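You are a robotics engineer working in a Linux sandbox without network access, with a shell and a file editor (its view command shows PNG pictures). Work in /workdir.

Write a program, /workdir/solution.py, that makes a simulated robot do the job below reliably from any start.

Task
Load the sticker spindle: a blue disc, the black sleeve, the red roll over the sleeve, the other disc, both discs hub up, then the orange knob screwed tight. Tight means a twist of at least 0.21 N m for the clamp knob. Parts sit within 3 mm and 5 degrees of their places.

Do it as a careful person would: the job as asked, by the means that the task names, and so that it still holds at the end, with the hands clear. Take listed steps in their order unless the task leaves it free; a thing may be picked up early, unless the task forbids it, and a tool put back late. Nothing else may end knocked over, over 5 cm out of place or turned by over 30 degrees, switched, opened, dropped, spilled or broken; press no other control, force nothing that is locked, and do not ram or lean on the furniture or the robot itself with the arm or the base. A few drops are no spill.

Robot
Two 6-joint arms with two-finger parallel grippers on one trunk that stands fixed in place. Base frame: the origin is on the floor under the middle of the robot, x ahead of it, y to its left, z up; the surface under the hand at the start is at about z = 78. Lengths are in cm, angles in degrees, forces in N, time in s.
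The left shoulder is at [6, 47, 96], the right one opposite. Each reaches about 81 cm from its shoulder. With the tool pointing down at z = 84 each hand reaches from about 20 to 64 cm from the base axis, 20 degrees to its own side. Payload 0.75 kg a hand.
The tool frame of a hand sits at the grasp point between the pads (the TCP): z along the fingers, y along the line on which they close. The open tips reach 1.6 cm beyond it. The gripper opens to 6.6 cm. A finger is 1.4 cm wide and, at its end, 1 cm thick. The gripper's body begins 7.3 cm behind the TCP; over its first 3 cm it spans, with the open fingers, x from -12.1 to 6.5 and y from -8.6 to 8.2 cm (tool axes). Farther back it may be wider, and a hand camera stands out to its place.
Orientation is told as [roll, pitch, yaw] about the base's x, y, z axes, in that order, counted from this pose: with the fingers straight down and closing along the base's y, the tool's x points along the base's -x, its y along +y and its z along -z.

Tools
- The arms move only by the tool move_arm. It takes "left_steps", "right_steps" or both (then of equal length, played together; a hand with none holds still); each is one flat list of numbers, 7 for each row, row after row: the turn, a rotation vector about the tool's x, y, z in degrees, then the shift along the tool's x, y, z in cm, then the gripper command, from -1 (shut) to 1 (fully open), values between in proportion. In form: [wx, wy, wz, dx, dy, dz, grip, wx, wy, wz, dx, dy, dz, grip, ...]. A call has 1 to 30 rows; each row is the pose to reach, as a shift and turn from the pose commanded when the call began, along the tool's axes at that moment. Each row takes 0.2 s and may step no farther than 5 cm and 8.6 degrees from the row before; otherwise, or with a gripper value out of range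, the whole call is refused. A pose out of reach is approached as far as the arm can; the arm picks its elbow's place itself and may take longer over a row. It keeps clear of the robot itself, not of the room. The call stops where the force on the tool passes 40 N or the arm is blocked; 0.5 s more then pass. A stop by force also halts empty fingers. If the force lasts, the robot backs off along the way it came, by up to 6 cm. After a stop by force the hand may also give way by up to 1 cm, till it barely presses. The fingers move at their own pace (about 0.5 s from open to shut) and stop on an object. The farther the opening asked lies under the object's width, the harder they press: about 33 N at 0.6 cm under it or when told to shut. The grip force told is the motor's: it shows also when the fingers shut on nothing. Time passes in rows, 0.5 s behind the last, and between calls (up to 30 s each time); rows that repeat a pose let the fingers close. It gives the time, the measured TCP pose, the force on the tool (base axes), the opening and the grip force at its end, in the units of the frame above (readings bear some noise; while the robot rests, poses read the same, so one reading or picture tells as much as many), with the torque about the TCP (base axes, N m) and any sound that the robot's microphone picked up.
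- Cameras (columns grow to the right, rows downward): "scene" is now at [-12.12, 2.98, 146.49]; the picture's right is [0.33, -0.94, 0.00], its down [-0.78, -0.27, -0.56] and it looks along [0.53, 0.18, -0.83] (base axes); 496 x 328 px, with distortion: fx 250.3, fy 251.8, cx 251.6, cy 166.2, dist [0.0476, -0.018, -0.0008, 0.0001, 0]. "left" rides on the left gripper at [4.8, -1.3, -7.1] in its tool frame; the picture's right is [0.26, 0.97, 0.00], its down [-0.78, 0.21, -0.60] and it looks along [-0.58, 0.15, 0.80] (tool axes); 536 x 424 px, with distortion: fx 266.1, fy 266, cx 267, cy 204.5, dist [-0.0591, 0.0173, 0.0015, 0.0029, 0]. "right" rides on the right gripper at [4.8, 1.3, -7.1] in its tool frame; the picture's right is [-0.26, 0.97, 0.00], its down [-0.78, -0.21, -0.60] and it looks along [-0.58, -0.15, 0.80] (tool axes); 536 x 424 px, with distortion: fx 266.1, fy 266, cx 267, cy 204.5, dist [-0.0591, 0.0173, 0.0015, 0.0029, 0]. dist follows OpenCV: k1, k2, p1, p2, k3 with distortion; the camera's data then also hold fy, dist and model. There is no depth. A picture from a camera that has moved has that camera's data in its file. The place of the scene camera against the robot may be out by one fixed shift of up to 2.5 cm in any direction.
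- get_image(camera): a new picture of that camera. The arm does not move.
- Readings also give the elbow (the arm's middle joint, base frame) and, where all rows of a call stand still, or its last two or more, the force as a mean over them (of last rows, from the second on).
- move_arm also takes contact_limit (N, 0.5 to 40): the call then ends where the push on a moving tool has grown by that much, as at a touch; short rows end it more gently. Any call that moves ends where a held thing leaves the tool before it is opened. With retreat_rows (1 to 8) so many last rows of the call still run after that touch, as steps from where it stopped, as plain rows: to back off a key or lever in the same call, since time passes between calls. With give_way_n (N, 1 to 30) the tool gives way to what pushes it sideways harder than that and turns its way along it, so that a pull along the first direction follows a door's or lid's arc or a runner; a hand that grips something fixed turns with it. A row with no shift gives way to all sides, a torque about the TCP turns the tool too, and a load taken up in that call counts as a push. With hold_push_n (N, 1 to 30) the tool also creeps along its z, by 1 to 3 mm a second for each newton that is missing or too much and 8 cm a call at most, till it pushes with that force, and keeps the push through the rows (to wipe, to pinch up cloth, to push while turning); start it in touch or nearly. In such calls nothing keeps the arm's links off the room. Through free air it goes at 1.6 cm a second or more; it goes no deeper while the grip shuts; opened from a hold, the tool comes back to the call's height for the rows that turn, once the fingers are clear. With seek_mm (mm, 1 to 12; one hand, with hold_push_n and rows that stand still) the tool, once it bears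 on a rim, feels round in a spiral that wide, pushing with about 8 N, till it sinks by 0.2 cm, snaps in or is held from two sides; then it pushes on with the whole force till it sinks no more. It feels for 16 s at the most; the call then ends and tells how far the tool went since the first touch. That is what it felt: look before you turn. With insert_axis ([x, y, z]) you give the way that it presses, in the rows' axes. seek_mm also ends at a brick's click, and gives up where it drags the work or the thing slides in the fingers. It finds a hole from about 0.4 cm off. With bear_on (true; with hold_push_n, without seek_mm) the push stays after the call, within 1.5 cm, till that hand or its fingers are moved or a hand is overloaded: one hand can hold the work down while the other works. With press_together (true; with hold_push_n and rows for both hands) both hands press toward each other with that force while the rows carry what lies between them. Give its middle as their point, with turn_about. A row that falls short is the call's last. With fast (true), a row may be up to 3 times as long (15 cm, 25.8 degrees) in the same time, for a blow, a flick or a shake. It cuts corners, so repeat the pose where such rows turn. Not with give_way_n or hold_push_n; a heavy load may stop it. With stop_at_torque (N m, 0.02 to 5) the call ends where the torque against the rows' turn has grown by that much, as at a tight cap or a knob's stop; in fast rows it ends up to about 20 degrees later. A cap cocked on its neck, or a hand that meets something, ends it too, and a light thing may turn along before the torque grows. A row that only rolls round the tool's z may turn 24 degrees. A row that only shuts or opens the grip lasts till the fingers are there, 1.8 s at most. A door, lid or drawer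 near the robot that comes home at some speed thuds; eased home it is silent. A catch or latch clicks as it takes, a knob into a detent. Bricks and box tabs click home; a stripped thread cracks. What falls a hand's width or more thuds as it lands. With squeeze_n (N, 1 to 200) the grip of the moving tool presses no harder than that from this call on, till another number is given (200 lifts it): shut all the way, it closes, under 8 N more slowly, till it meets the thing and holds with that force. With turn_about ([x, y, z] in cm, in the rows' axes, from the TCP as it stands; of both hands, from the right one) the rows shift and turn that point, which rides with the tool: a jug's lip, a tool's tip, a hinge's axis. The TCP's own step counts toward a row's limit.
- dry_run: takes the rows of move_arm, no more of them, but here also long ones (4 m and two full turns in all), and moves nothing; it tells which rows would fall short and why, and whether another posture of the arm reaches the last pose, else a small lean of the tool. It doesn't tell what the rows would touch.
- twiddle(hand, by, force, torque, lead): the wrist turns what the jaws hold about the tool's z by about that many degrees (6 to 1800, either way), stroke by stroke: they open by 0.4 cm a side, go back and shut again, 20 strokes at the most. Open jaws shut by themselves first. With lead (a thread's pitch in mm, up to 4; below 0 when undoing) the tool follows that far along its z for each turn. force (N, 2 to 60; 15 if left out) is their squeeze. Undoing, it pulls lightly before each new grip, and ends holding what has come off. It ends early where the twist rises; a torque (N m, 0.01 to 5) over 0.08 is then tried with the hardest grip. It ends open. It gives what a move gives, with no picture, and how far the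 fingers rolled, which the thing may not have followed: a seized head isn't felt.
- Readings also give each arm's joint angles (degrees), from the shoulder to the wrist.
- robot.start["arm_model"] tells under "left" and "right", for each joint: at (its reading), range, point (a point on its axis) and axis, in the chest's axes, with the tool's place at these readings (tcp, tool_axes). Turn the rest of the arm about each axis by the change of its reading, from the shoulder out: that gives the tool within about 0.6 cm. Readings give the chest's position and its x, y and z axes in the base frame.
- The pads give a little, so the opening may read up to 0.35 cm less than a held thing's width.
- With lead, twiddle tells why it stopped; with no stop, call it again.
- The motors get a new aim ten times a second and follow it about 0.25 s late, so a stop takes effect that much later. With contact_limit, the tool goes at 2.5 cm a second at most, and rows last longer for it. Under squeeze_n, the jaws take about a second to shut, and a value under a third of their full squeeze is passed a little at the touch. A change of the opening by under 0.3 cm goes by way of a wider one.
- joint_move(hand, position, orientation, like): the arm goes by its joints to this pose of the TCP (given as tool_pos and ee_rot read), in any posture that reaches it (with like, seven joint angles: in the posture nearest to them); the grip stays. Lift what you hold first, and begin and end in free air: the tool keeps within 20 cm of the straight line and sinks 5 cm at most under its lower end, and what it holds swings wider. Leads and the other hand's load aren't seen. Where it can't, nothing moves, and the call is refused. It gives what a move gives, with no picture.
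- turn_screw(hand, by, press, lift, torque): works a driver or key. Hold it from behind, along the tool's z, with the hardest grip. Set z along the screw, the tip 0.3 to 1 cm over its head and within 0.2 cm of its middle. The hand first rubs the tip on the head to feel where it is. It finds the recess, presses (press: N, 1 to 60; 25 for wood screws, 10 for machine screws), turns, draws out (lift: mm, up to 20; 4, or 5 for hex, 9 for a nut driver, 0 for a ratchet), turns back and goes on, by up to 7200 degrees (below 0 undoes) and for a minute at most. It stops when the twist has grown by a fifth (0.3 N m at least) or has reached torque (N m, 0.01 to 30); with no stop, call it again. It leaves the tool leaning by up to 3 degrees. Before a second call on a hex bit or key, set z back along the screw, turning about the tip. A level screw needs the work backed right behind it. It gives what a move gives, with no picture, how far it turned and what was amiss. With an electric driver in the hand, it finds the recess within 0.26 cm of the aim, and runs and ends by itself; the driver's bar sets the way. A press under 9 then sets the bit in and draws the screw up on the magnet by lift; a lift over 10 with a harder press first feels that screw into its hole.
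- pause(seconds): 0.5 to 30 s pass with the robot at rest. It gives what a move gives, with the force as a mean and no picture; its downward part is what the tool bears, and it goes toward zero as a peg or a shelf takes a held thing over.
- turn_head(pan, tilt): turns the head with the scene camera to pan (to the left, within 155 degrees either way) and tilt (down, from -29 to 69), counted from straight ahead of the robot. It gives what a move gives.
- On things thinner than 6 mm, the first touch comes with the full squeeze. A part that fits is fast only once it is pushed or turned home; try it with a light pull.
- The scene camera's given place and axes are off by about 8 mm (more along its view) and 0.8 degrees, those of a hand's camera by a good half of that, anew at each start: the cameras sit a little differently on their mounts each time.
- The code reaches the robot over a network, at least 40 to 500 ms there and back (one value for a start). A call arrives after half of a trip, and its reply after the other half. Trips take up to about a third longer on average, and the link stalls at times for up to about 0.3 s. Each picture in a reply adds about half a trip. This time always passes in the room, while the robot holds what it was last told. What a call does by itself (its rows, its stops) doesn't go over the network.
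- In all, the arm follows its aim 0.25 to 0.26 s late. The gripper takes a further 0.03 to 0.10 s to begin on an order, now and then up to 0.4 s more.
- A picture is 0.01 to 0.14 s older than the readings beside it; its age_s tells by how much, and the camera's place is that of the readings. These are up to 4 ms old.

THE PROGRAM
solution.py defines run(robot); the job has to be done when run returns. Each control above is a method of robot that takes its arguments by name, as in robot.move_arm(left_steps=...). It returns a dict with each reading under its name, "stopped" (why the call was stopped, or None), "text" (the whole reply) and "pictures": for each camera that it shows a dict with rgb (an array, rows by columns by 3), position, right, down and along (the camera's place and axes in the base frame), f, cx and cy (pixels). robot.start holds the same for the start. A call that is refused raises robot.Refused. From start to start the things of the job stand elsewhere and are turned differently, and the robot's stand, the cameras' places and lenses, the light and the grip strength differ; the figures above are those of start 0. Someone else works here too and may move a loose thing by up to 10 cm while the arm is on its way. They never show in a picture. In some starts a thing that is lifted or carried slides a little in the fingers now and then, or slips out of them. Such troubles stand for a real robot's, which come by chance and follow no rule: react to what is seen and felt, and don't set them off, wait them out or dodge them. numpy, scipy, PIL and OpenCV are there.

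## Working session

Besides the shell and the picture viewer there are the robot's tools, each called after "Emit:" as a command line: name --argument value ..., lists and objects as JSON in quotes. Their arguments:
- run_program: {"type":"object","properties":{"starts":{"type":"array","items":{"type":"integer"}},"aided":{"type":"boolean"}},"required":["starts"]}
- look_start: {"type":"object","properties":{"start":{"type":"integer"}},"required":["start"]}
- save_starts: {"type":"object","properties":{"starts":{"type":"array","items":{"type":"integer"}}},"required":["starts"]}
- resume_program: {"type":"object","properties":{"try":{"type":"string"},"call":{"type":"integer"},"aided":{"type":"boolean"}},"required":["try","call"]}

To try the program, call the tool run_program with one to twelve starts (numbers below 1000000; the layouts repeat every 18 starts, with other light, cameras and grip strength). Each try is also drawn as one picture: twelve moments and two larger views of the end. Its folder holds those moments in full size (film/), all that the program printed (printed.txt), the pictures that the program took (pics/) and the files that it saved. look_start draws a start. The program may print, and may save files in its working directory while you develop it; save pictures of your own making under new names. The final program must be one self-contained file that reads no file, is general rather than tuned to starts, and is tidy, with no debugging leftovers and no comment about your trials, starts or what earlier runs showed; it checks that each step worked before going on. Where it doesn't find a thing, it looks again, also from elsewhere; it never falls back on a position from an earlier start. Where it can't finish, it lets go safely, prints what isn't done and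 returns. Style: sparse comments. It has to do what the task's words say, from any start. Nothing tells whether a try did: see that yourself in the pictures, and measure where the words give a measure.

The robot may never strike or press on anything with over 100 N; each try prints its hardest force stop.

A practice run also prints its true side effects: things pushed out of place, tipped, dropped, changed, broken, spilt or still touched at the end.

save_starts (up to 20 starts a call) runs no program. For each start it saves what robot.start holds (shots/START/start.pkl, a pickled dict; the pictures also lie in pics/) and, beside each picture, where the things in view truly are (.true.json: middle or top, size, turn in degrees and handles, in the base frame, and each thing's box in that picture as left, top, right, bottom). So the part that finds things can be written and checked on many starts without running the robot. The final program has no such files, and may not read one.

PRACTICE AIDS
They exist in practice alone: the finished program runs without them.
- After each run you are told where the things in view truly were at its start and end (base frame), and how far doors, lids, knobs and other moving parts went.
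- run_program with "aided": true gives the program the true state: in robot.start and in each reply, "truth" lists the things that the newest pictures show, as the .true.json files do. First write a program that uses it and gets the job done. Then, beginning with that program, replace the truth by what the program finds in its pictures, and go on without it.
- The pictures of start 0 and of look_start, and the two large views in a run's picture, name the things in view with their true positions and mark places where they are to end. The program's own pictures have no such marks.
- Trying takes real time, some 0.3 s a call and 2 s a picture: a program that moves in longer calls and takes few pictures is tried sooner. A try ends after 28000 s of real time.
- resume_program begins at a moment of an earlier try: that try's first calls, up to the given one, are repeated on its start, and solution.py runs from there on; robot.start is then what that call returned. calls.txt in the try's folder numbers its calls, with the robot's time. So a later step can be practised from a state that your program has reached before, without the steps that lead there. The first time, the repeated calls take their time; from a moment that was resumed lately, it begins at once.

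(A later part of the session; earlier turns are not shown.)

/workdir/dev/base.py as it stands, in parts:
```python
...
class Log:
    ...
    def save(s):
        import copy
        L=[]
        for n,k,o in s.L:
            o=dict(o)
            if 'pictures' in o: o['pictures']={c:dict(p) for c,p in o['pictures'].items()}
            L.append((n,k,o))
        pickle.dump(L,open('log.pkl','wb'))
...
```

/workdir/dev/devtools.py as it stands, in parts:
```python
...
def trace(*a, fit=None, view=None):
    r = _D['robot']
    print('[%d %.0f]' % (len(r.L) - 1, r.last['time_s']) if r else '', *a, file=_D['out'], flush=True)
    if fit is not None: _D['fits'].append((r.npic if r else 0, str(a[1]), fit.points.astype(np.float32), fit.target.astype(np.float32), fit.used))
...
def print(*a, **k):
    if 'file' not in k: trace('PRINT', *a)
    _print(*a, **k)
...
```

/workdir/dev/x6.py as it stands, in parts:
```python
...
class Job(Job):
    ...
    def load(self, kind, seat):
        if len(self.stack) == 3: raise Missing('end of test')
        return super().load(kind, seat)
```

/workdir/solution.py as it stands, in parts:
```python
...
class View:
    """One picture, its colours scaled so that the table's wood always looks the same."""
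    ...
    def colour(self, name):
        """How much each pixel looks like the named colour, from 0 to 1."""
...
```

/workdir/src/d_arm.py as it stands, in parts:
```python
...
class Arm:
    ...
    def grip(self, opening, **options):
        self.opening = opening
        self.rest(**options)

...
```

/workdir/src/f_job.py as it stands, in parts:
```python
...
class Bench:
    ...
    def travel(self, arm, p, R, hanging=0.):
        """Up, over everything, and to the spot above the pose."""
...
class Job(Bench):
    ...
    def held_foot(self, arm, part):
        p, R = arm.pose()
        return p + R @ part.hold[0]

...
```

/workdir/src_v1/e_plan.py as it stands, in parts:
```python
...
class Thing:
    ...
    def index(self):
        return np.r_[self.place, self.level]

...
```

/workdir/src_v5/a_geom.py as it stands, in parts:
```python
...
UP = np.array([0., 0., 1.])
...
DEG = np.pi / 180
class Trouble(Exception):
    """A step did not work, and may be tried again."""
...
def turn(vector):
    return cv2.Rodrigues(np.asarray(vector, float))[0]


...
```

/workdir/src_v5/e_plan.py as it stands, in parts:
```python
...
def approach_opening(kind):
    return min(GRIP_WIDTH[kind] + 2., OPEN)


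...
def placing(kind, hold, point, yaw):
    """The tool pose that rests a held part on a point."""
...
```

View /tmp/m103.png

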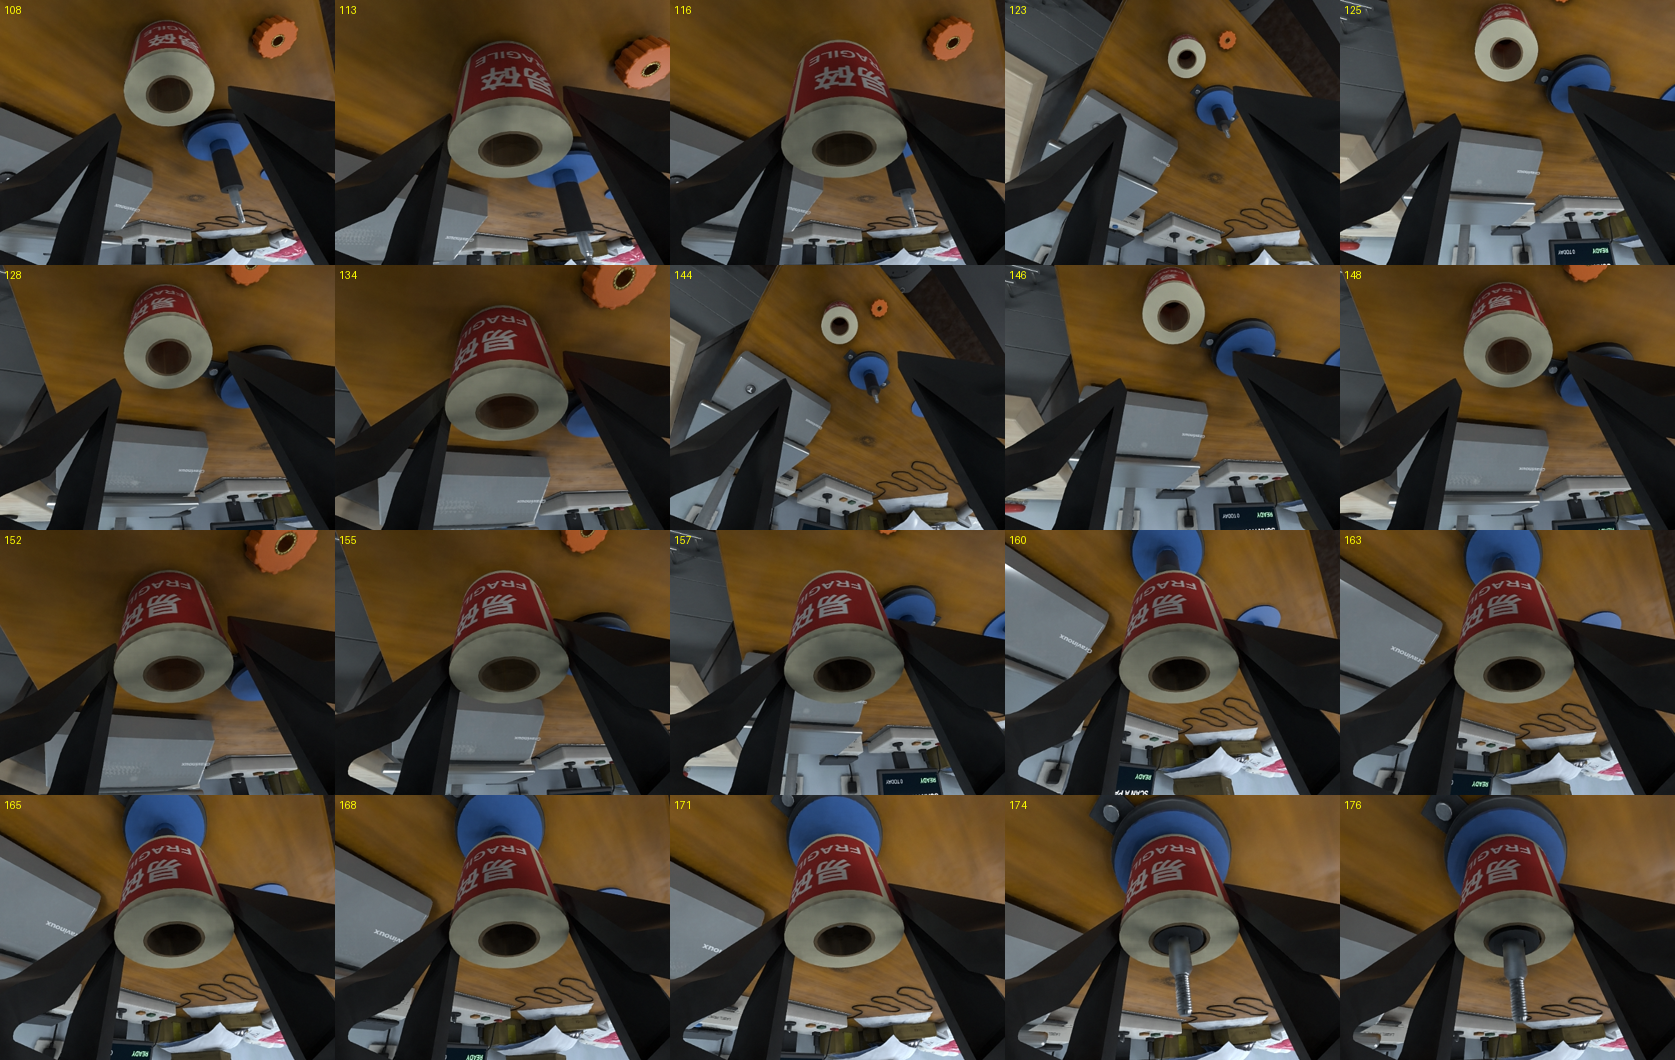

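Emit:
run_program --starts '[113,114,115,116,117,118,119,120,121,122,123,124]'

```text
start 113: the program ran to its end; ended at 452 s after 235 calls; force stops 0; side effects: none; picture: runs/028_start113/film.png
truly, at the start (base frame, cm): guide disc middle [26.7, -9.3, 78.9], turned -38.0 degrees; core sleeve middle [44.4, -27.2, 80.2], turned 21.0 degrees; sticker roll middle [30.3, -24.3, 80.8], turned 146.0 degrees; guide disc middle [32.2, 15.1, 78.9], turned -163.0 degrees; clamp knob middle [45.5, -13.4, 78.9], turned -155.0 degrees; parcel scale tare button middle [52.6, -30.0, 84.4], slid to -0.0 (shut 0.0, open 0.2)
truly, at the end (base frame, cm): guide disc middle [37.2, -12.6, 80.3], turned -35.0 degrees; core sleeve middle [37.2, -12.5, 83.4], turned 34.0 degrees; sticker roll middle [37.3, -12.5, 82.6], turned 147.0 degrees; guide disc middle [37.2, -12.5, 86.5], turned 179.0 degrees; clamp knob middle [37.2, -12.5, 88.3], turned 6.0 degrees; parcel scale tare button middle [52.6, -30.0, 84.4], slid to -0.0 (shut 0.0, open 0.2)
truly, parts that move: parcel scale tare button slides from 0 (shut) to 2 (open) mm: -0 at the start, -0 to -0 on the way, -0 at the end; feed key slides from 0 (shut) to 3 (open) mm: -0 at the start, -0 to -0 on the way, -0 at the end
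The spindle is loaded and the knob is tight.

start 114: the program ran to its end; ended at 349 s after 237 calls; force stops 0; side effects: none; picture: runs/028_start114/film.png
truly, at the start (base frame, cm): guide disc middle [30.6, 25.7, 78.9], turned 117.0 degrees; core sleeve middle [45.5, -7.1, 80.2], turned 64.0 degrees; sticker roll middle [37.4, 0.9, 80.8], turned -75.0 degrees; guide disc middle [44.9, 25.3, 78.9], turned 13.0 degrees; clamp knob middle [29.1, 3.4, 78.9], turned -104.0 degrees; parcel scale tare button middle [52.6, -5.0, 84.4], slid to -0.0 (shut 0.0, open 0.2); rubber stamp middle [61.0, -26.0, 90.9], turned -80.0 degrees; parcel scale middle [64.5, 1.0, 97.0], turned -90.0 degrees
truly, at the end (base frame, cm): guide disc middle [37.2, 12.5, 80.3], turned 119.0 degrees; sticker roll middle [37.2, 12.4, 82.6], turned -60.0 degrees; guide disc middle [37.2, 12.5, 86.5], turned -2.0 degrees; clamp knob middle [37.2, 12.5, 88.3], turned -83.0 degrees; rubber stamp middle [61.0, -26.0, 90.9], turned -80.0 degrees
truly, parts that move: parcel scale tare button slides from 0 (shut) to 2 (open) mm: -0 at the start, -0 to -0 on the way, -0 at the end; feed key slides from 0 (shut) to 3 (open) mm: -0 at the start, -0 to -0 on the way, -0 at the end; mode dial turns from -40 (shut) to 40 (open) degrees: -40 at the start, -40 to -40 on the way, -40 at the end; undo key slides from 0 (shut) to 3 (open) mm: -0 at the start, -0 to -0 on the way, -0 at the end
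The spindle is loaded and the knob is tight.

start 115: the program ran to its end; ended at 404 s after 241 calls; force stops 0; side effects: none; picture: runs/028_start115/film.png
truly, at the start (base frame, cm): guide disc middle [34.9, 5.0, 78.9], turned 94.0 degrees; core sleeve middle [34.1, -6.7, 80.2], turned -99.0 degrees; sticker roll middle [39.0, -24.3, 80.8], turned -37.0 degrees; guide disc middle [50.5, 10.1, 78.9], turned -58.0 degrees; clamp knob middle [50.2, -9.3, 78.9], turned 38.0 degrees; parcel scale tare button middle [57.6, -25.0, 84.4], slid to -0.0 (shut 0.0, open 0.2); rubber stamp middle [66.0, -46.0, 90.9], turned -80.0 degrees; parcel scale middle [69.5, -19.0, 97.0], turned -90.0 degrees
truly, at the end (base frame, cm): guide disc middle [42.3, -7.5, 80.3], turned 79.0 degrees; sticker roll middle [42.3, -7.5, 82.6], turned -23.0 degrees; guide disc middle [42.3, -7.5, 86.5], turned -72.0 degrees; clamp knob middle [42.2, -7.5, 88.3], turned 115.0 degrees; parcel scale tare button middle [57.6, -25.0, 84.4], slid to -0.0 (shut 0.0, open 0.2)
truly, parts that move: parcel scale tare button slides from 0 (shut) to 2 (open) mm: -0 at the start, -0 to -0 on the way, -0 at the end; feed key slides from 0 (shut) to 3 (open) mm: -0 at the start, -0 to -0 on the way, -0 at the end; mode dial turns from -40 (shut) to 40 (open) degrees: -40 at the start, -40 to -40 on the way, -40 at the end; undo key slides from 0 (shut) to 3 (open) mm: -0 at the start, -0 to -0 on the way, -0 at the end; print key slides from 0 (shut) to 3 (open) mm: -0 at the start, -0 to -0 on the way, -0 at the end
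The spindle is loaded and the knob is tight.

start 116: the program ran to its end; ended at 462 s after 250 calls; force stops 0; side effects: none; picture: runs/028_start116/film.png
truly, at the start (base frame, cm): guide disc middle [36.4, 13.2, 78.9], turned -159.0 degrees; core sleeve middle [48.6, -3.5, 80.2], turned 93.0 degrees; sticker roll middle [49.4, -20.9, 80.8], turned -94.0 degrees; guide disc middle [49.3, 7.0, 78.9], turned -127.0 degrees; clamp knob middle [36.3, -2.9, 78.9], turned -52.0 degrees; parcel scale tare button middle [57.6, -25.0, 84.4], slid to -0.0 (shut 0.0, open 0.2); parcel scale middle [69.5, -19.0, 97.0], turned -90.0 degrees
truly, at the end (base frame, cm): guide disc middle [42.3, -7.5, 86.5], turned -159.0 degrees; sticker roll middle [42.3, -7.5, 82.6], turned -63.0 degrees; guide disc middle [42.2, -7.5, 80.3], turned -145.0 degrees; clamp knob middle [42.2, -7.5, 88.3], turned -12.0 degrees; parcel scale tare button middle [57.6, -25.0, 84.4], slid to -0.0 (shut 0.0, open 0.2)
truly, parts that move: parcel scale tare button slides from 0 (shut) to 2 (open) mm: -0 at the start, -0 to -0 on the way, -0 at the end; mode dial turns from -40 (shut) to 40 (open) degrees: -40 at the start, -40 to -40 on the way, -40 at the end; feed key slides from 0 (shut) to 3 (open) mm: -0 at the start, -0 to -0 on the way, -0 at the end; undo key slides from 0 (shut) to 3 (open) mm: -0 at the start, -0 to -0 on the way, -0 at the end; print key slides from 0 (shut) to 3 (open) mm: -0 at the start, -0 to -0 on the way, -0 at the end
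The spindle is loaded and the knob is tight.

start 117: the program ran to its end; ended at 390 s after 239 calls; force stops 0; side effects: none; picture: runs/028_start117/film.png
truly, at the start (base frame, cm): guide disc middle [42.5, 18.4, 78.9], turned 27.0 degrees; core sleeve middle [39.9, -2.8, 80.2], turned 101.0 degrees; sticker roll middle [53.1, -4.8, 80.8], turned -95.0 degrees; guide disc middle [56.7, 20.0, 78.9], turned -5.0 degrees; clamp knob middle [38.8, -12.9, 78.9], turned 73.0 degrees; parcel scale tare button middle [62.6, -10.0, 84.4], slid to -0.0 (shut 0.0, open 0.2)
truly, at the end (base frame, cm): guide disc middle [47.2, 7.5, 80.3], turned 28.0 degrees; sticker roll middle [47.2, 7.4, 82.6], turned -90.0 degrees; guide disc middle [47.2, 7.5, 86.5], turned -20.0 degrees; clamp knob middle [47.2, 7.5, 88.3], turned 52.0 degrees
truly, parts that move: parcel scale tare button slides from 0 (shut) to 2 (open) mm: -0 at the start, -0 to -0 on the way, -0 at the end; mode dial turns from -40 (shut) to 40 (open) degrees: -40 at the start, -40 to -40 on the way, -40 at the end; undo key slides from 0 (shut) to 3 (open) mm: -0 at the start, -0 to -0 on the way, -0 at the end; feed key slides from 0 (shut) to 3 (open) mm: -0 at the start, -0 to -0 on the way, -0 at the end; print key slides from 0 (shut) to 3 (open) mm: -0 at the start, -0 to -0 on the way, -0 at the end
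The spindle is loaded and the knob is tight.

start 118: the program ran to its end; ended at 357 s after 231 calls; force stops 0; side effects: none; picture: runs/028_start118/film.png
truly, at the start (base frame, cm): guide disc middle [28.9, -4.4, 78.9], turned -10.0 degrees; core sleeve middle [45.3, -8.3, 80.2], turned 178.0 degrees; sticker roll middle [53.3, -5.4, 80.8], turned -26.0 degrees; guide disc middle [34.9, 13.1, 78.9], turned 91.0 degrees; clamp knob middle [31.7, -21.3, 78.9], turned -68.0 degrees; parcel scale tare button middle [52.6, -30.0, 84.4], slid to -0.0 (shut 0.0, open 0.2); parcel scale middle [64.5, -24.0, 97.0], turned -90.0 degrees; rubber stamp middle [61.0, -51.0, 90.9], turned -80.0 degrees
truly, at the end (base frame, cm): guide disc middle [37.2, -12.5, 80.3], turned -27.0 degrees; core sleeve middle [37.2, -12.4, 83.4], turned -167.0 degrees; sticker roll middle [37.3, -12.4, 82.6], turned -26.0 degrees; guide disc middle [37.2, -12.5, 86.5], turned 77.0 degrees; clamp knob middle [37.2, -12.5, 88.3], turned -93.0 degrees; parcel scale tare button middle [52.6, -30.0, 84.4], slid to -0.0 (shut 0.0, open 0.2)
truly, parts that move: parcel scale tare button slides from 0 (shut) to 2 (open) mm: -0 at the start, -0 to -0 on the way, -0 at the end; feed key slides from 0 (shut) to 3 (open) mm: -0 at the start, -0 to -0 on the way, -0 at the end; mode dial turns from -40 (shut) to 40 (open) degrees: -40 at the start, -40 to -40 on the way, -40 at the end; undo key slides from 0 (shut) to 3 (open) mm: -0 at the start, -0 to -0 on the way, -0 at the end; printer lid turns from 0 (shut) to 105 (open) degrees: -0 at the start, -0 to -0 on the way, -0 at the end; print key slides from 0 (shut) to 3 (open) mm: -0 at the start, -0 to -0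 on the way, -0 at the end
The spindle is loaded and the knob is tight.

start 119: the program ran to its end; ended at 425 s after 269 calls; force stops 0; side effects: none; picture: runs/028_start119/film.png
truly, at the start (base frame, cm): guide disc middle [36.5, 16.4, 78.9], turned 154.0 degrees; core sleeve middle [51.2, 11.4, 80.2], turned 165.0 degrees; sticker roll middle [44.5, -8.3, 80.8], turned 27.0 degrees; guide disc middle [43.1, 30.2, 78.9], turned -163.0 degrees; clamp knob middle [36.7, -9.8, 78.9], turned -151.0 degrees; parcel scale tare button middle [57.6, -15.0, 84.4], slid to -0.0 (shut 0.0, open 0.2)
truly, at the end (base frame, cm): guide disc middle [42.2, 2.5, 80.3], turned 156.0 degrees; sticker roll middle [42.2, 2.6, 82.6], turned 43.0 degrees; guide disc middle [42.2, 2.5, 86.5], turned -178.0 degrees; clamp knob middle [42.2, 2.5, 88.3], turned -59.0 degrees
truly, parts that move: parcel scale tare button slides from 0 (shut) to 2 (open) mm: -0 at the start, -0 to -0 on the way, -0 at the end; feed key slides from 0 (shut) to 3 (open) mm: -0 at the start, -0 to -0 on the way, -0 at the end; mode dial turns from -40 (shut) to 40 (open) degrees: -40 at the start, -40 to -40 on the way, -40 at the end; undo key slides from 0 (shut) to 3 (open) mm: -0 at the start, -0 to -0 on the way, -0 at the end
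The spindle is loaded and the knob is tight.

start 120: the program ran to its end; ended at 418 s after 266 calls; force stops 0; side effects: none; picture: runs/028_start120/film.png
truly, at the start (base frame, cm): guide disc middle [38.8, 20.9, 78.9], turned -160.0 degrees; core sleeve middle [32.8, 2.7, 80.2], turned -179.0 degrees; sticker roll middle [38.3, 9.0, 80.8], turned -6.0 degrees; guide disc middle [50.5, 13.0, 78.9], turned -1.0 degrees; clamp knob middle [46.2, -22.5, 78.9], turned -42.0 degrees; parcel scale tare button middle [57.6, -20.0, 84.4], slid to -0.0 (shut 0.0, open 0.2); parcel scale middle [69.5, -14.0, 97.0], turned -90.0 degrees
truly, at the end (base frame, cm): guide disc middle [42.2, -2.5, 86.5], turned -168.0 degrees; sticker roll middle [42.2, -2.6, 82.6], turned -21.0 degrees; guide disc middle [42.3, -2.5, 80.3], turned -31.0 degrees; clamp knob middle [42.2, -2.5, 88.3], turned -116.0 degrees; parcel scale tare button middle [57.6, -20.0, 84.4], slid to -0.0 (shut 0.0, open 0.2)
truly, parts that move: parcel scale tare button slides from 0 (shut) to 2 (open) mm: -0 at the start, -0 to -0 on the way, -0 at the end; mode dial turns from -40 (shut) to 40 (open) degrees: -40 at the start, -40 to -40 on the way, -40 at the end; feed key slides from 0 (shut) to 3 (open) mm: -0 at the start, -0 to -0 on the way, -0 at the end; undo key slides from 0 (shut) to 3 (open) mm: -0 at the start, -0 to -0 on the way, -0 at the end; print key slides from 0 (shut) to 3 (open) mm: -0 at the start, -0 to -0 on the way, -0 at the end
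The spindle is loaded and the knob is tight.

start 121: the program ran to its end; ended at 324 s after 230 calls; force stops 0; side effects: none; picture: runs/028_start121/film.png
truly, at the start (base frame, cm): guide disc middle [34.3, 21.5, 78.9], turned -132.0 degrees; core sleeve middle [30.7, 12.1, 80.2], turned 87.0 degrees; sticker roll middle [34.3, -9.8, 80.8], turned -117.0 degrees; guide disc middle [47.4, 16.7, 78.9], turned 21.0 degrees; clamp knob middle [27.3, -5.5, 78.9], turned -99.0 degrees; parcel scale tare button middle [52.6, -15.0, 84.4], slid to -0.0 (shut 0.0, open 0.2); parcel scale middle [64.5, -9.0, 97.0], turned -90.0 degrees
truly, at the end (base frame, cm): guide disc middle [37.2, 2.5, 86.5], turned -147.0 degrees; sticker roll middle [37.2, 2.5, 82.6], turned -118.0 degrees; guide disc middle [37.2, 2.4, 80.3], turned -10.0 degrees; clamp knob middle [37.2, 2.5, 88.3], turned -92.0 degrees; parcel scale tare button middle [52.6, -15.0, 84.4], slid to -0.0 (shut 0.0, open 0.2); rubber stamp middle [61.0, -36.0, 90.9], turned -80.0 degrees
truly, parts that move: parcel scale tare button slides from 0 (shut) to 2 (open) mm: -0 at the start, -0 to -0 on the way, -0 at the end; mode dial turns from -40 (shut) to 40 (open) degrees: -40 at the start, -40 to -40 on the way, -40 at the end; feed key slides from 0 (shut) to 3 (open) mm: -0 at the start, -0 to -0 on the way, -0 at the end; undo key slides from 0 (shut) to 3 (open) mm: -0 at the start, -0 to -0 on the way, -0 at the end; print key slides from 0 (shut) to 3 (open) mm: -0 at the start, -0 to -0 on the way, -0 at the end
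The spindle is loaded and the knob is tight.

start 122: the program ran to its end; ended at 349 s after 240 calls; force stops 0; side effects: none; picture: runs/028_start122/film.png
truly, at the start (base frame, cm): guide disc middle [46.2, 22.7, 78.9], turned 69.0 degrees; core sleeve middle [37.1, 22.9, 80.2], turned 141.0 degrees; sticker roll middle [53.3, -4.8, 80.8], turned 79.0 degrees; guide disc middle [56.1, 35.3, 78.9], turned -164.0 degrees; clamp knob middle [56.1, 21.6, 78.9], turned 145.0 degrees; parcel scale tare button middle [62.6, -5.0, 84.4], slid to -0.0 (shut 0.0, open 0.2)
truly, at the end (base frame, cm): guide disc middle [47.2, 12.6, 80.3], turned 60.0 degrees; sticker roll middle [47.2, 12.5, 82.6], turned 64.0 degrees; guide disc middle [47.2, 12.5, 86.5], turned 166.0 degrees; clamp knob middle [47.2, 12.5, 88.3], turned 74.0 degrees
truly, parts that move: parcel scale tare button slides from 0 (shut) to 2 (open) mm: -0 at the start, -0 to -0 on the way, -0 at the end; undo key slides from 0 (shut) to 3 (open) mm: -0 at the start, -0 to -0 on the way, -0 at the end; mode dial turns from -40 (shut) to 40 (open) degrees: -40 at the start, -40 to -40 on the way, -40 at the end; print key slides from 0 (shut) to 3 (open) mm: -0 at the start, -0 to -0 on the way, -0 at the end; terminal power switch turns from -12 (shut) to 12 (open) degrees: 12 at the start, 12 to 12 on the way, 12 at the end; feed key slides from 0 (shut) to 3 (open) mm: -0 at the start, -0 to -0 on the way, -0 at the end
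The spindle is loaded and the knob is tight.

start 123: the program ran to its end; ended at 401 s after 236 calls; force stops 0; side effects: none; picture: runs/028_start123/film.png
truly, at the start (base frame, cm): guide disc middle [43.1, 27.8, 78.9], turned -95.0 degrees; core sleeve middle [38.2, -13.3, 80.2], turned 68.0 degrees; sticker roll middle [47.9, -11.5, 80.8], turned -105.0 degrees; guide disc middle [46.3, 16.3, 78.9], turned -103.0 degrees; clamp knob middle [37.5, -18.8, 78.9], turned 159.0 degrees; parcel scale tare button middle [57.6, -15.0, 84.4], slid to -0.0 (shut 0.0, open 0.2); parcel scale middle [69.5, -9.0, 97.0], turned -90.0 degrees; rubber stamp middle [66.0, -36.0, 90.9], turned -80.0 degrees
truly, at the end (base frame, cm): guide disc middle [42.2, 2.5, 86.5], turned -111.0 degrees; sticker roll middle [42.3, 2.6, 82.6], turned -90.0 degrees; guide disc middle [42.2, 2.5, 80.3], turned -118.0 degrees; clamp knob middle [42.2, 2.5, 88.3], turned -112.0 degrees
truly, parts that move: parcel scale tare button slides from 0 (shut) to 2 (open) mm: -0 at the start, -0 to -0 on the way, -0 at the end; mode dial turns from -40 (shut) to 40 (open) degrees: -40 at the start, -40 to -40 on the way, -40 at the end
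The spindle is loaded and the knob is tight.

start 124: the program ran to its end; ended at 391 s after 240 calls; force stops 0; side effects: none; picture: runs/028_start124/film.png
truly, at the start (base frame, cm): guide disc middle [32.7, 8.3, 78.9], turned -170.0 degrees; core sleeve middle [28.1, -21.1, 80.2], turned -46.0 degrees; sticker roll middle [38.2, -19.1, 80.8], turned 179.0 degrees; guide disc middle [34.0, 25.0, 78.9], turned -129.0 degrees; clamp knob middle [43.8, -7.9, 78.9], turned -67.0 degrees; parcel scale tare button middle [52.6, -20.0, 84.4], slid to -0.0 (shut 0.0, open 0.2)
truly, at the end (base frame, cm): guide disc middle [37.2, -2.5, 80.3], turned -168.0 degrees; sticker roll middle [37.3, -2.4, 82.6], turned -165.0 degrees; guide disc middle [37.3, -2.5, 86.5], turned -144.0 degrees; clamp knob middle [37.2, -2.5, 88.3], turned -5.0 degrees; parcel scale tare button middle [52.6, -20.0, 84.4], slid to -0.0 (shut 0.0, open 0.2); rubber stamp middle [61.0, -41.0, 90.9], turned -80.0 degrees
truly, parts that move: parcel scale tare button slides from 0 (shut) to 2 (open) mm: -0 at the start, -0 to -0 on the way, -0 at the end; feed key slides from 0 (shut) to 3 (open) mm: -0 at the start, -0 to -0 on the way, -0 at the end
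The spindle is loaded and the knob is tight.
```

```bash
cd /workdir && cat dev/mk.sh && ls dev && cat > /tmp/ends.py <<'E'
import glob,json,sys,numpy as np
from PIL import Image, ImageDraw
runs=sorted(glob.glob('runs/027_*')+glob.glob('runs/028_*'))
W,H=268,212
im=Image.new('RGB',(W*6,H*4))
for k,r in enumerate(runs):
    f=[p for p in sorted(glob.glob(r+'/pics/*.png')) if 'scene' not in p][-1]
    p=Image.open(f).convert('RGB')
    a=np.asarray(p).astype(float)
    m=(a[...,2]>1.5*a[...,0])&(a[...,2]>70)
    ys,xs=np.nonzero(m); cx,cy=np.median(xs),np.median(ys)
    p=p.crop((int(cx-134),int(cy-126),int(cx+134),int(cy+86))).resize((W,H))
    ImageDraw.Draw(p).text((4,4),r[-3:],fill=(255,255,0))
    im.paste(p,(W*(k%6),H*(k//6)))
im.save('/tmp/ends.png')
E
python /tmp/ends.py; cat runs/028_start113/pics/000_left.json | head -30
```

```text
#!/bin/bash
cd /workdir; cat src/[a-f]_*.py $1 dev/devtools.py > solution.py; python -m py_compile solution.py
ba.py
ba2.py
base.py
calls.py
cases.py
cov.py
devtools.py
dims.py
e1.py
e2.py
e3.py
e4.py
e5.py
ev.py
final.py
final_1.py
fing.py
fing2.py
fing3.py
fr.py
h0.png
h1.png
kdims.py
kinfit.py
lib.py
lint.py
m0.png
m1.png
m2.png
mk.sh
mont.py
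mont2.py
refit.py
rejob.py
replay.py
rl.py
s1.py
s10.py
s11.py
s12.py
s2.py
s3.py
s4.py
s5.py
s6.py
s7.py
s8.py
s9.py
sheet.py
show.py
sub.py
t1.py
tdet.py
tsl.py
up.py
vis0.py
x1.py
x2.py
x3.py
x4.py
x5.py
x6.py
z.png
z1.png
zoom.py
{"position": [24.14, 0.86, 111.3], "right": [-0.2564, 0.9665, 0.0146], "down": [0.7805, 0.1981, 0.593], "along": [0.5703, 0.1635, -0.805], "f": 266.1, "cx": 267.0, "cy": 204.5, "fy": 266.0, "dist": [-0.0591, 0.0173, 0.0015, 0.0029, 0], "model": "radial", "age_s": 0.11}
```

View /tmp/ends.png

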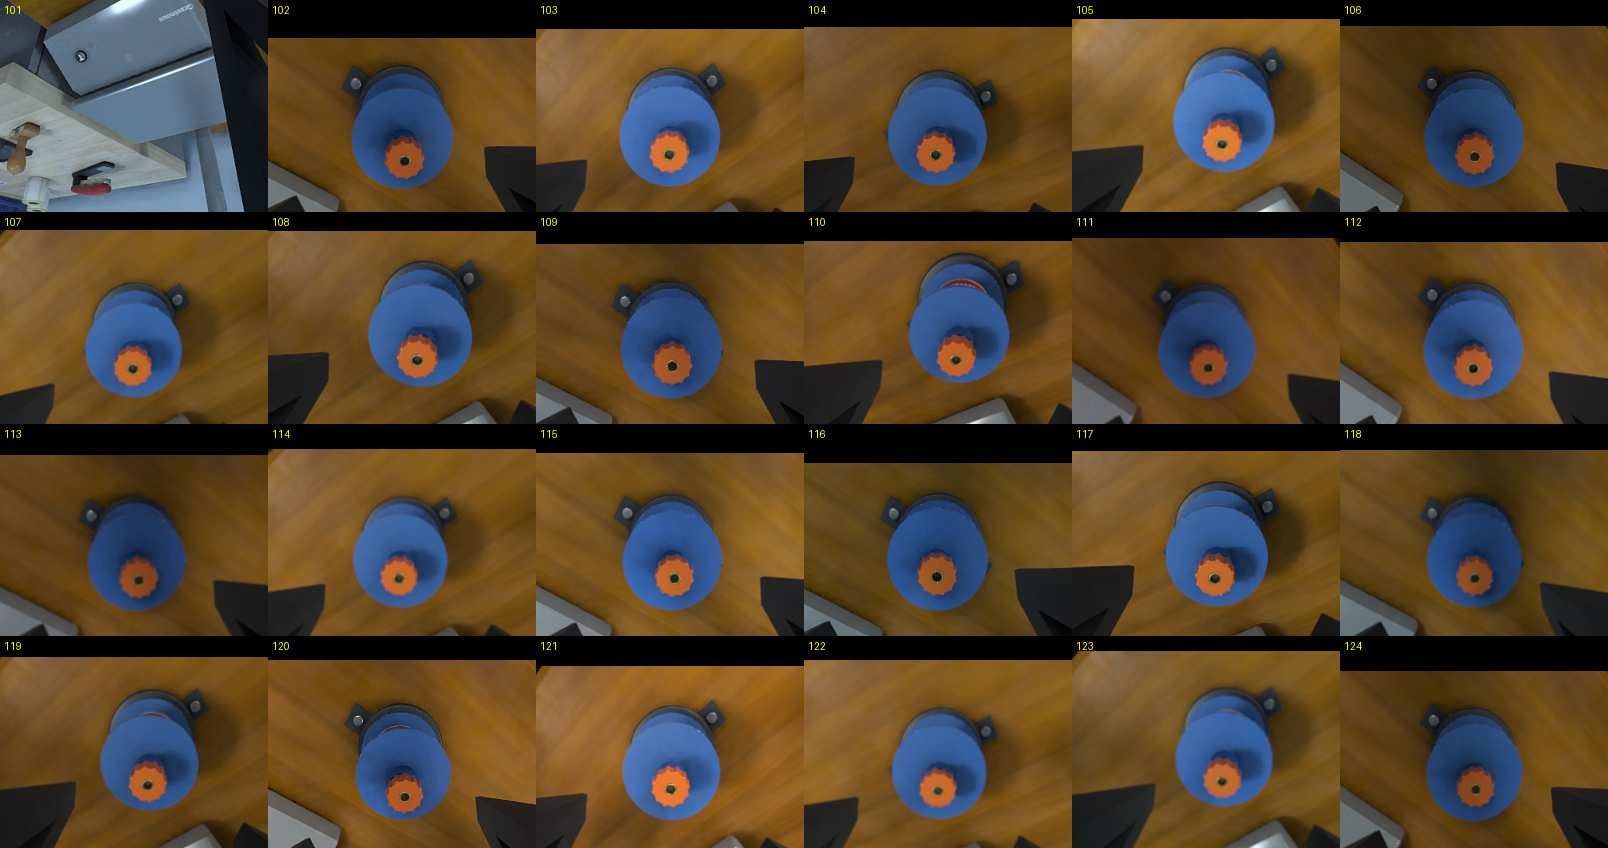

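```bash
cd /workdir && cat > /tmp/sl.py <<'E'
import glob,json,sys,numpy as np, pickle
sys.path.insert(0,'/workdir')
from PIL import Image, ImageDraw
import solution as S
runs=sorted(glob.glob('runs/027_*')+glob.glob('runs/028_*'))
W,H=268,212
im=Image.new('RGB',(W*6,H*4))
for k,r in enumerate(runs):
    fs=[p for p in sorted(glob.glob(r+'/pics/*.png')) if 'scene' not in p]
    # last picture with a large cream face in it
    best=None
    for f in fs:
        d=json.load(open(f[:-4]+'.json')); d['rgb']=np.asarray(Image.open(f).convert('RGB'))
        v=S.View(d); c=v.colour('cream')>.5; red=v.colour('red')>.5
        if red.sum()>5000: best=f
    i=fs.index(best)
    p=Image.open(fs[i+1]).convert('RGB').crop((110,0,510,316)).resize((W,H))
    ImageDraw.Draw(p).text((4,4),r[-3:]+' '+fs[i+1].split('/')[-1],fill=(255,255,0))
    im.paste(p,(W*(k%6),H*(k//6)))
im.save('/tmp/sl.png')
f=[p for p in sorted(glob.glob(runs[0]+'/pics/*.png')) if 'scene' not in p][-1]; print(f); Image.open(f).save('/tmp/e101.png')
E
python /tmp/sl.py; rm -rf __pycache__; cat dev/x4.py dev/x5.py dev/x6.py; cat dev/devtools.py
```

```text
# experiment: the first disc is laid down hub first, twice
class Job(Job):
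    def load(self, kind, seat):
        done = self.__dict__.setdefault('done', [])
        if len(self.stack) == 1: raise Missing('end of the experiment')
        part = self.parts[0] if not done else done[0]
        if not part.seen: self.find(part)
        if part.toppled: done += [part] * 4
        if len(done) > 3 or part.state != 'loose': return super().load(kind, seat)
        done.append(part)
        arm, lean = self.nearest_arm(part.foot), -30 * DEG
        _, yaw = best_yaw(arm, partial(gripping, 'disc', part.foot, part.axes, lean), 4.4, 4., self.obstacles(part), self.table)
        if not self.pick(arm, part, lean, yaw): return
        cloud, ways = self.obstacles(part), []
        for spot in self.free_spots(part, np.array([42., 30, 78]))[:300:5]:
            for side in (1, -1):
                R = tool_axes(arm.chain.heading(spot) + side * 80 * DEG, 106 * DEG); p = spot + 12.7 * UP
                if arm.chain.slack(p + 10 * UP, R) > 1 and arm.margin(p, R) > 8 * DEG and clearance(p, R, 4.4, cloud, self.table) > 3 and min(norm(spot - t.foot) for t in self.standing()) > 13: ways.append((p, R))
        p, R = ways[0]
        self.travel(arm, p, R, 5.); arm.line(p, R); arm.grip(4.4)
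        trace('DROP', p, (arm.pose()[1] @ part.hold[1])[:, 2])
        raise Trouble('dropped for the test')


# experiment: the far arm tightens
class Job(Job):
    def tighten(self, knob, seat):
        far = max(self.arms, key=lambda arm: norm(self.spindle.foot - arm.chain.shoulder))
        trace('FAR slack', far.chain.slack(self.axis_point(12), DOWNWARD))
        self.nearest_arm = lambda point: far
        return super().tighten(knob, seat)


# experiment: the roll is let fall once, askew; the run ends when it is fitted
class Job(Job):
    def thread(self, arm, part, rest, yaw):
        if part.kind != 'roll' or 'dropped' in self.__dict__:
            return super().thread(arm, part, rest, yaw)
        self.dropped = True
        rng = np.random.default_rng(int(abs(self.robot.start['left_tool_pos'][0] * 1000)))
        spot = part.foot + rng.uniform(0, .5) * (self.spindle.foot - part.foot)
        p, R = placing(part.kind, part.hold, spot + rng.uniform(7, 12) * UP, yaw)
        R = R @ turn([0, rng.choice([-1, 1]) * rng.uniform(28, 40) * DEG, 0])
        self.travel(arm, p, R)
        arm.line(arm.chain.within_reach(p, R), R)
        trace('DROP', part.kind, self.held_foot(arm, part) - self.spindle.foot)
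        arm.grip(approach_opening(part.kind))
        raise Trouble('dropped for the test')
    def load(self, kind, seat):
        if len(self.stack) == 3: raise Missing('end of test')
        return super().load(kind, seat)

import pickle, time, traceback
np.set_printoptions(precision=2, suppress=True, linewidth=200)
_D = dict(robot=None, fits=[], n=0, out=None)
def trace(*a, fit=None, view=None):
    r = _D['robot']
    print('[%d %.0f]' % (len(r.L) - 1, r.last['time_s']) if r else '', *a, file=_D['out'], flush=True)
    if fit is not None: _D['fits'].append((r.npic if r else 0, str(a[1]), fit.points.astype(np.float32), fit.target.astype(np.float32), fit.used))
class Log:
    def __init__(s, robot):
        s.r = robot; s.L = [('start', {}, robot.start)]; s.last = robot.start; s.Refused = robot.Refused; s.start = robot.start; s.npic = 0
    def __getattr__(s, n):
        f = getattr(s.r, n)
        def g(**k):
            o = f(**k); s.L.append((n, k, o))
            if 'left_tool_pos' in o: s.last = o
            for l in o.get('text', '').split('\n'):
                if any(w in l for w in ('sound', 'heard', 'thud', 'crack', 'click', 'micro')): trace('SOUND', l)
            if n == 'get_image': s.npic = len(s.L) - 1
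            return o
        return g
    def save(s):
        L = []
        for n, k, o in s.L:
            o = dict(o)
            if 'pictures' in o: o['pictures'] = {c: dict(p) for c, p in o['pictures'].items()}
            L.append((n, k, o))
        pickle.dump(L, open('log.pkl', 'wb')); pickle.dump(_D['fits'], open('fits.pkl', 'wb'))
_print = print
def print(*a, **k):
    if 'file' not in k: trace('PRINT', *a)
    _print(*a, **k)
_run = run
def run(robot):
    _D['out'] = open('trace.txt', 'w'); r = _D['robot'] = Log(robot)
    try: _run(r)
    except Exception: print(traceback.format_exc())
    finally: r.save()Traceback (most recent call last):
  File "/tmp/sl.py", line 16, in <module>
    i=fs.index(best)
ValueError: None is not in list
```

View /tmp/sl.png

```text
The path /tmp/sl.png does not exist. Please provide a valid path.
```

View /tmp/e101.png

```text
The path /tmp/e101.png does not exist. Please provide a valid path.
```

```bash
cd /workdir && cat > /tmp/sl.py <<'E'
import glob,json,sys,numpy as np, pickle
sys.dont_write_bytecode=True
sys.path.insert(0,'/workdir')
from PIL import Image, ImageDraw
import solution as S
runs=sorted(glob.glob('runs/027_*')+glob.glob('runs/028_*'))
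W,H=268,212
im=Image.new('RGB',(W*6,H*4))
for k,r in enumerate(runs):
    fs=[p for p in sorted(glob.glob(r+'/pics/*.png')) if 'scene' not in p]
    hits=[]
    for f in fs:
        d=json.load(open(f[:-4]+'.json')); d['rgb']=np.asarray(Image.open(f).convert('RGB'))
        v=S.View(d); red=v.colour('red')[40:200,180:400]>.5
        hits.append(red.sum())
    hits=np.array(hits); i=np.nonzero(hits>.45*hits.max())[0][-1]
    p=Image.open(fs[i+1]).convert('RGB').crop((110,0,430,253)).resize((W,H))
    ImageDraw.Draw(p).text((4,4),r[-3:]+' '+fs[i+1].split('/')[-1],fill=(255,255,0))
    im.paste(p,(W*(k%6),H*(k//6)))
im.save('/tmp/sl.png')
f=[p for p in sorted(glob.glob(runs[0]+'/pics/*.png')) if 'scene' not in p][-1]; print(f); Image.open(f).save('/tmp/e101.png')
E
python /tmp/sl.py
```

```text
runs/027_start101/pics/289_left.png
```

View /tmp/sl.png

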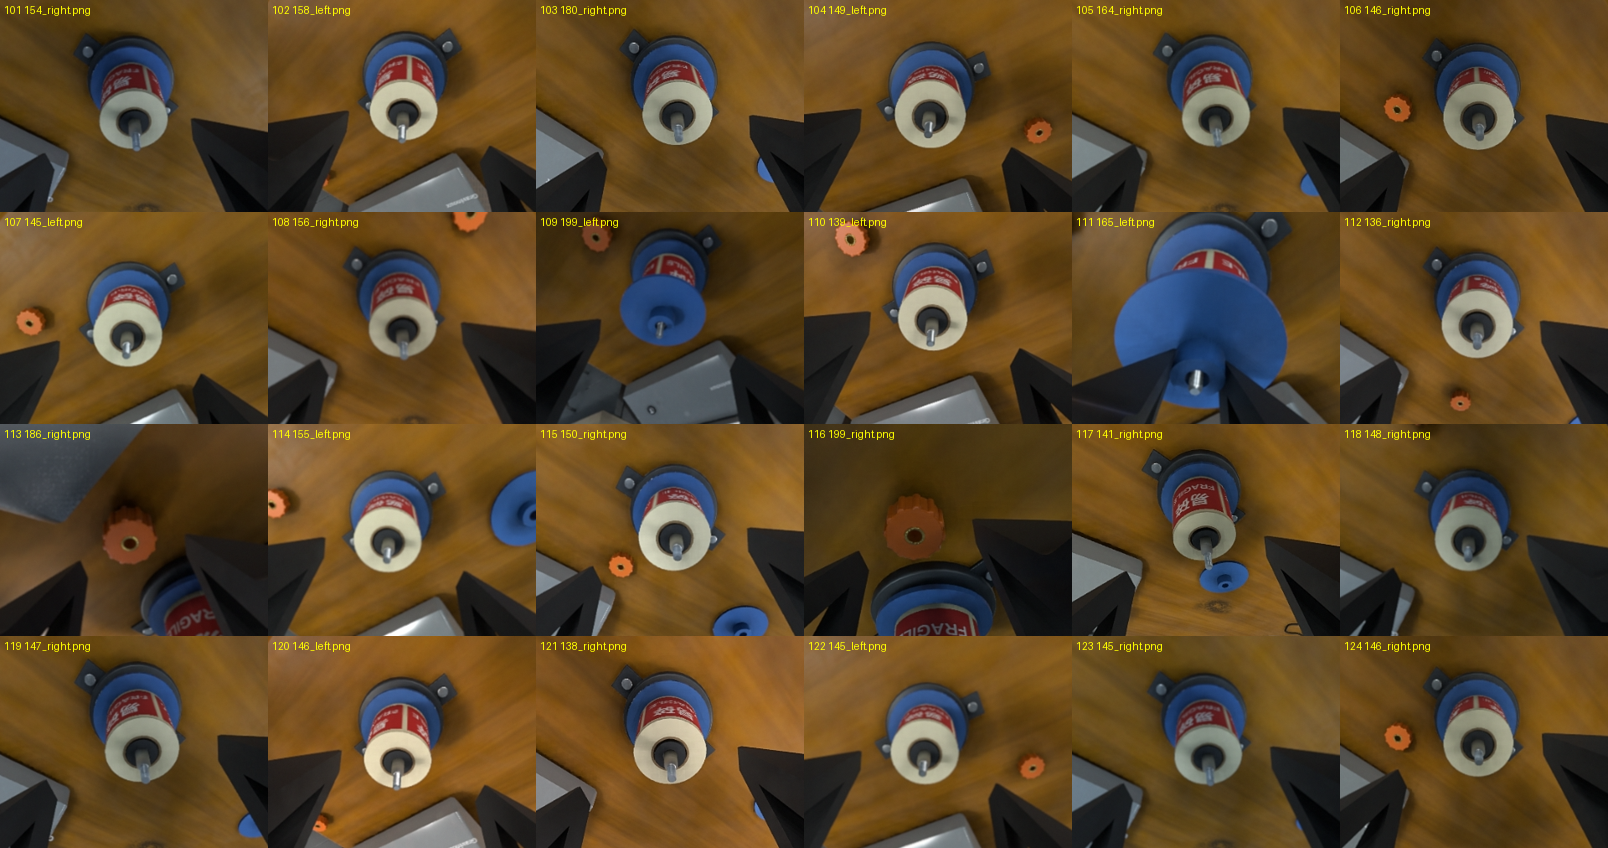

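View /tmp/e101.png

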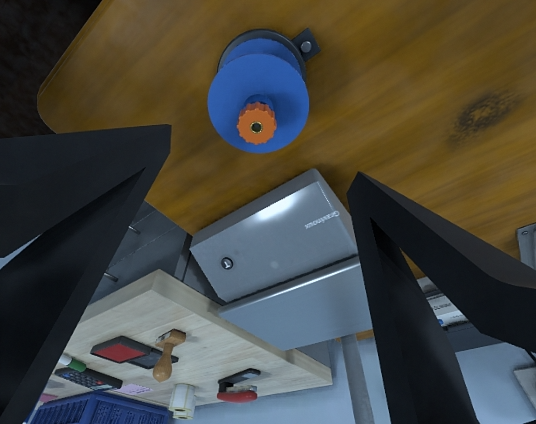

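```bash
cd /workdir && cat > /tmp/sl2.py <<'E'
import glob,numpy as np
from PIL import Image, ImageDraw
W,H=201,159
runs=['027_start109','027_start111','028_start113','028_start116']
im=Image.new('RGB',(W*9,H*4))
for j,r in enumerate(runs):
    fs=[p for p in sorted(glob.glob(f'runs/{r}/pics/*.png')) if 'scene' not in p and 132<=int(p.split('/')[-1][:3])<=175][:18:2]
    for k,f in enumerate(fs):
        p=Image.open(f).convert('RGB').crop((90,0,470,300)).resize((W,H))
        ImageDraw.Draw(p).text((4,4),r[-3:]+' '+f.split('/')[-1],fill=(255,255,0))
        im.paste(p,(W*k,H*j))
im.save('/tmp/sl2.png')
E
python /tmp/sl2.py
cat > dev/x7.py <<'E'


# experiment: the knob is let fall once on its way to the spindle
class Job(Job):
    def thread(self, arm, part, rest, yaw):
        if part.kind != 'knob' or 'dropped' in self.__dict__:
            return super().thread(arm, part, rest, yaw)
        self.dropped = True
        rng = np.random.default_rng(int(abs(self.robot.start['left_tool_pos'][0] * 1000)))
        spot = part.foot + rng.uniform(0, .8) * (self.spindle.foot - part.foot)
        p, R = placing(part.kind, part.hold, spot + 13 * UP, yaw)
        R = R @ turn([0, rng.uniform(-12, 12) * DEG, 0])
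        self.travel(arm, p, R)
        trace('DROP', part.kind, self.held_foot(arm, part) - self.spindle.foot)
        arm.grip(approach_opening(part.kind))
        raise Trouble('dropped for the test')
E
bash dev/mk.sh dev/x7.py && echo built; cat dev/ev.py | head -30
```

```text
built
import sys,glob,re,numpy as np
for d in sorted(glob.glob(f'/workdir/runs/{sys.argv[1]}*'),key=lambda s:int(s.split('start')[-1])):
    out=[]
    for l in open(d+'/trace.txt'):
        m=re.match(r'\[(\d+) (\d+)\] in hand (\w+) q (\S+) cover (\S+) \[(.*?)\] \[(.*?)\] \[(.*?)\] gap (\S+)',l)
        if m:
            v=np.array(m[7].split(),float); t=np.array(m[8].split(),float)
            if np.linalg.norm(v)>.25 or float(m[4])<.7 or np.linalg.norm(t)>3.5: out.append(f'{m[1]}:{m[3]} q{m[4]} d={v.tolist()} t={t[1]} gap {m[9]}')
        elif re.search('DROP|AGAIN|PRINT|SOUND|felt|cinch',l) or 'route' in l and 'None' not in l: out.append(re.sub(r'\s+',' ',re.sub(r'^\[(\d+) \d+\]',r'\1:',l))[:100])
    seats=re.findall(r'seat \w+ \[.*? (\S+)\s*\]',open(d+'/trace.txt').read())
    print('==',d.split('/')[-1],'seats',*seats); print('   '+' | '.join(out))
```

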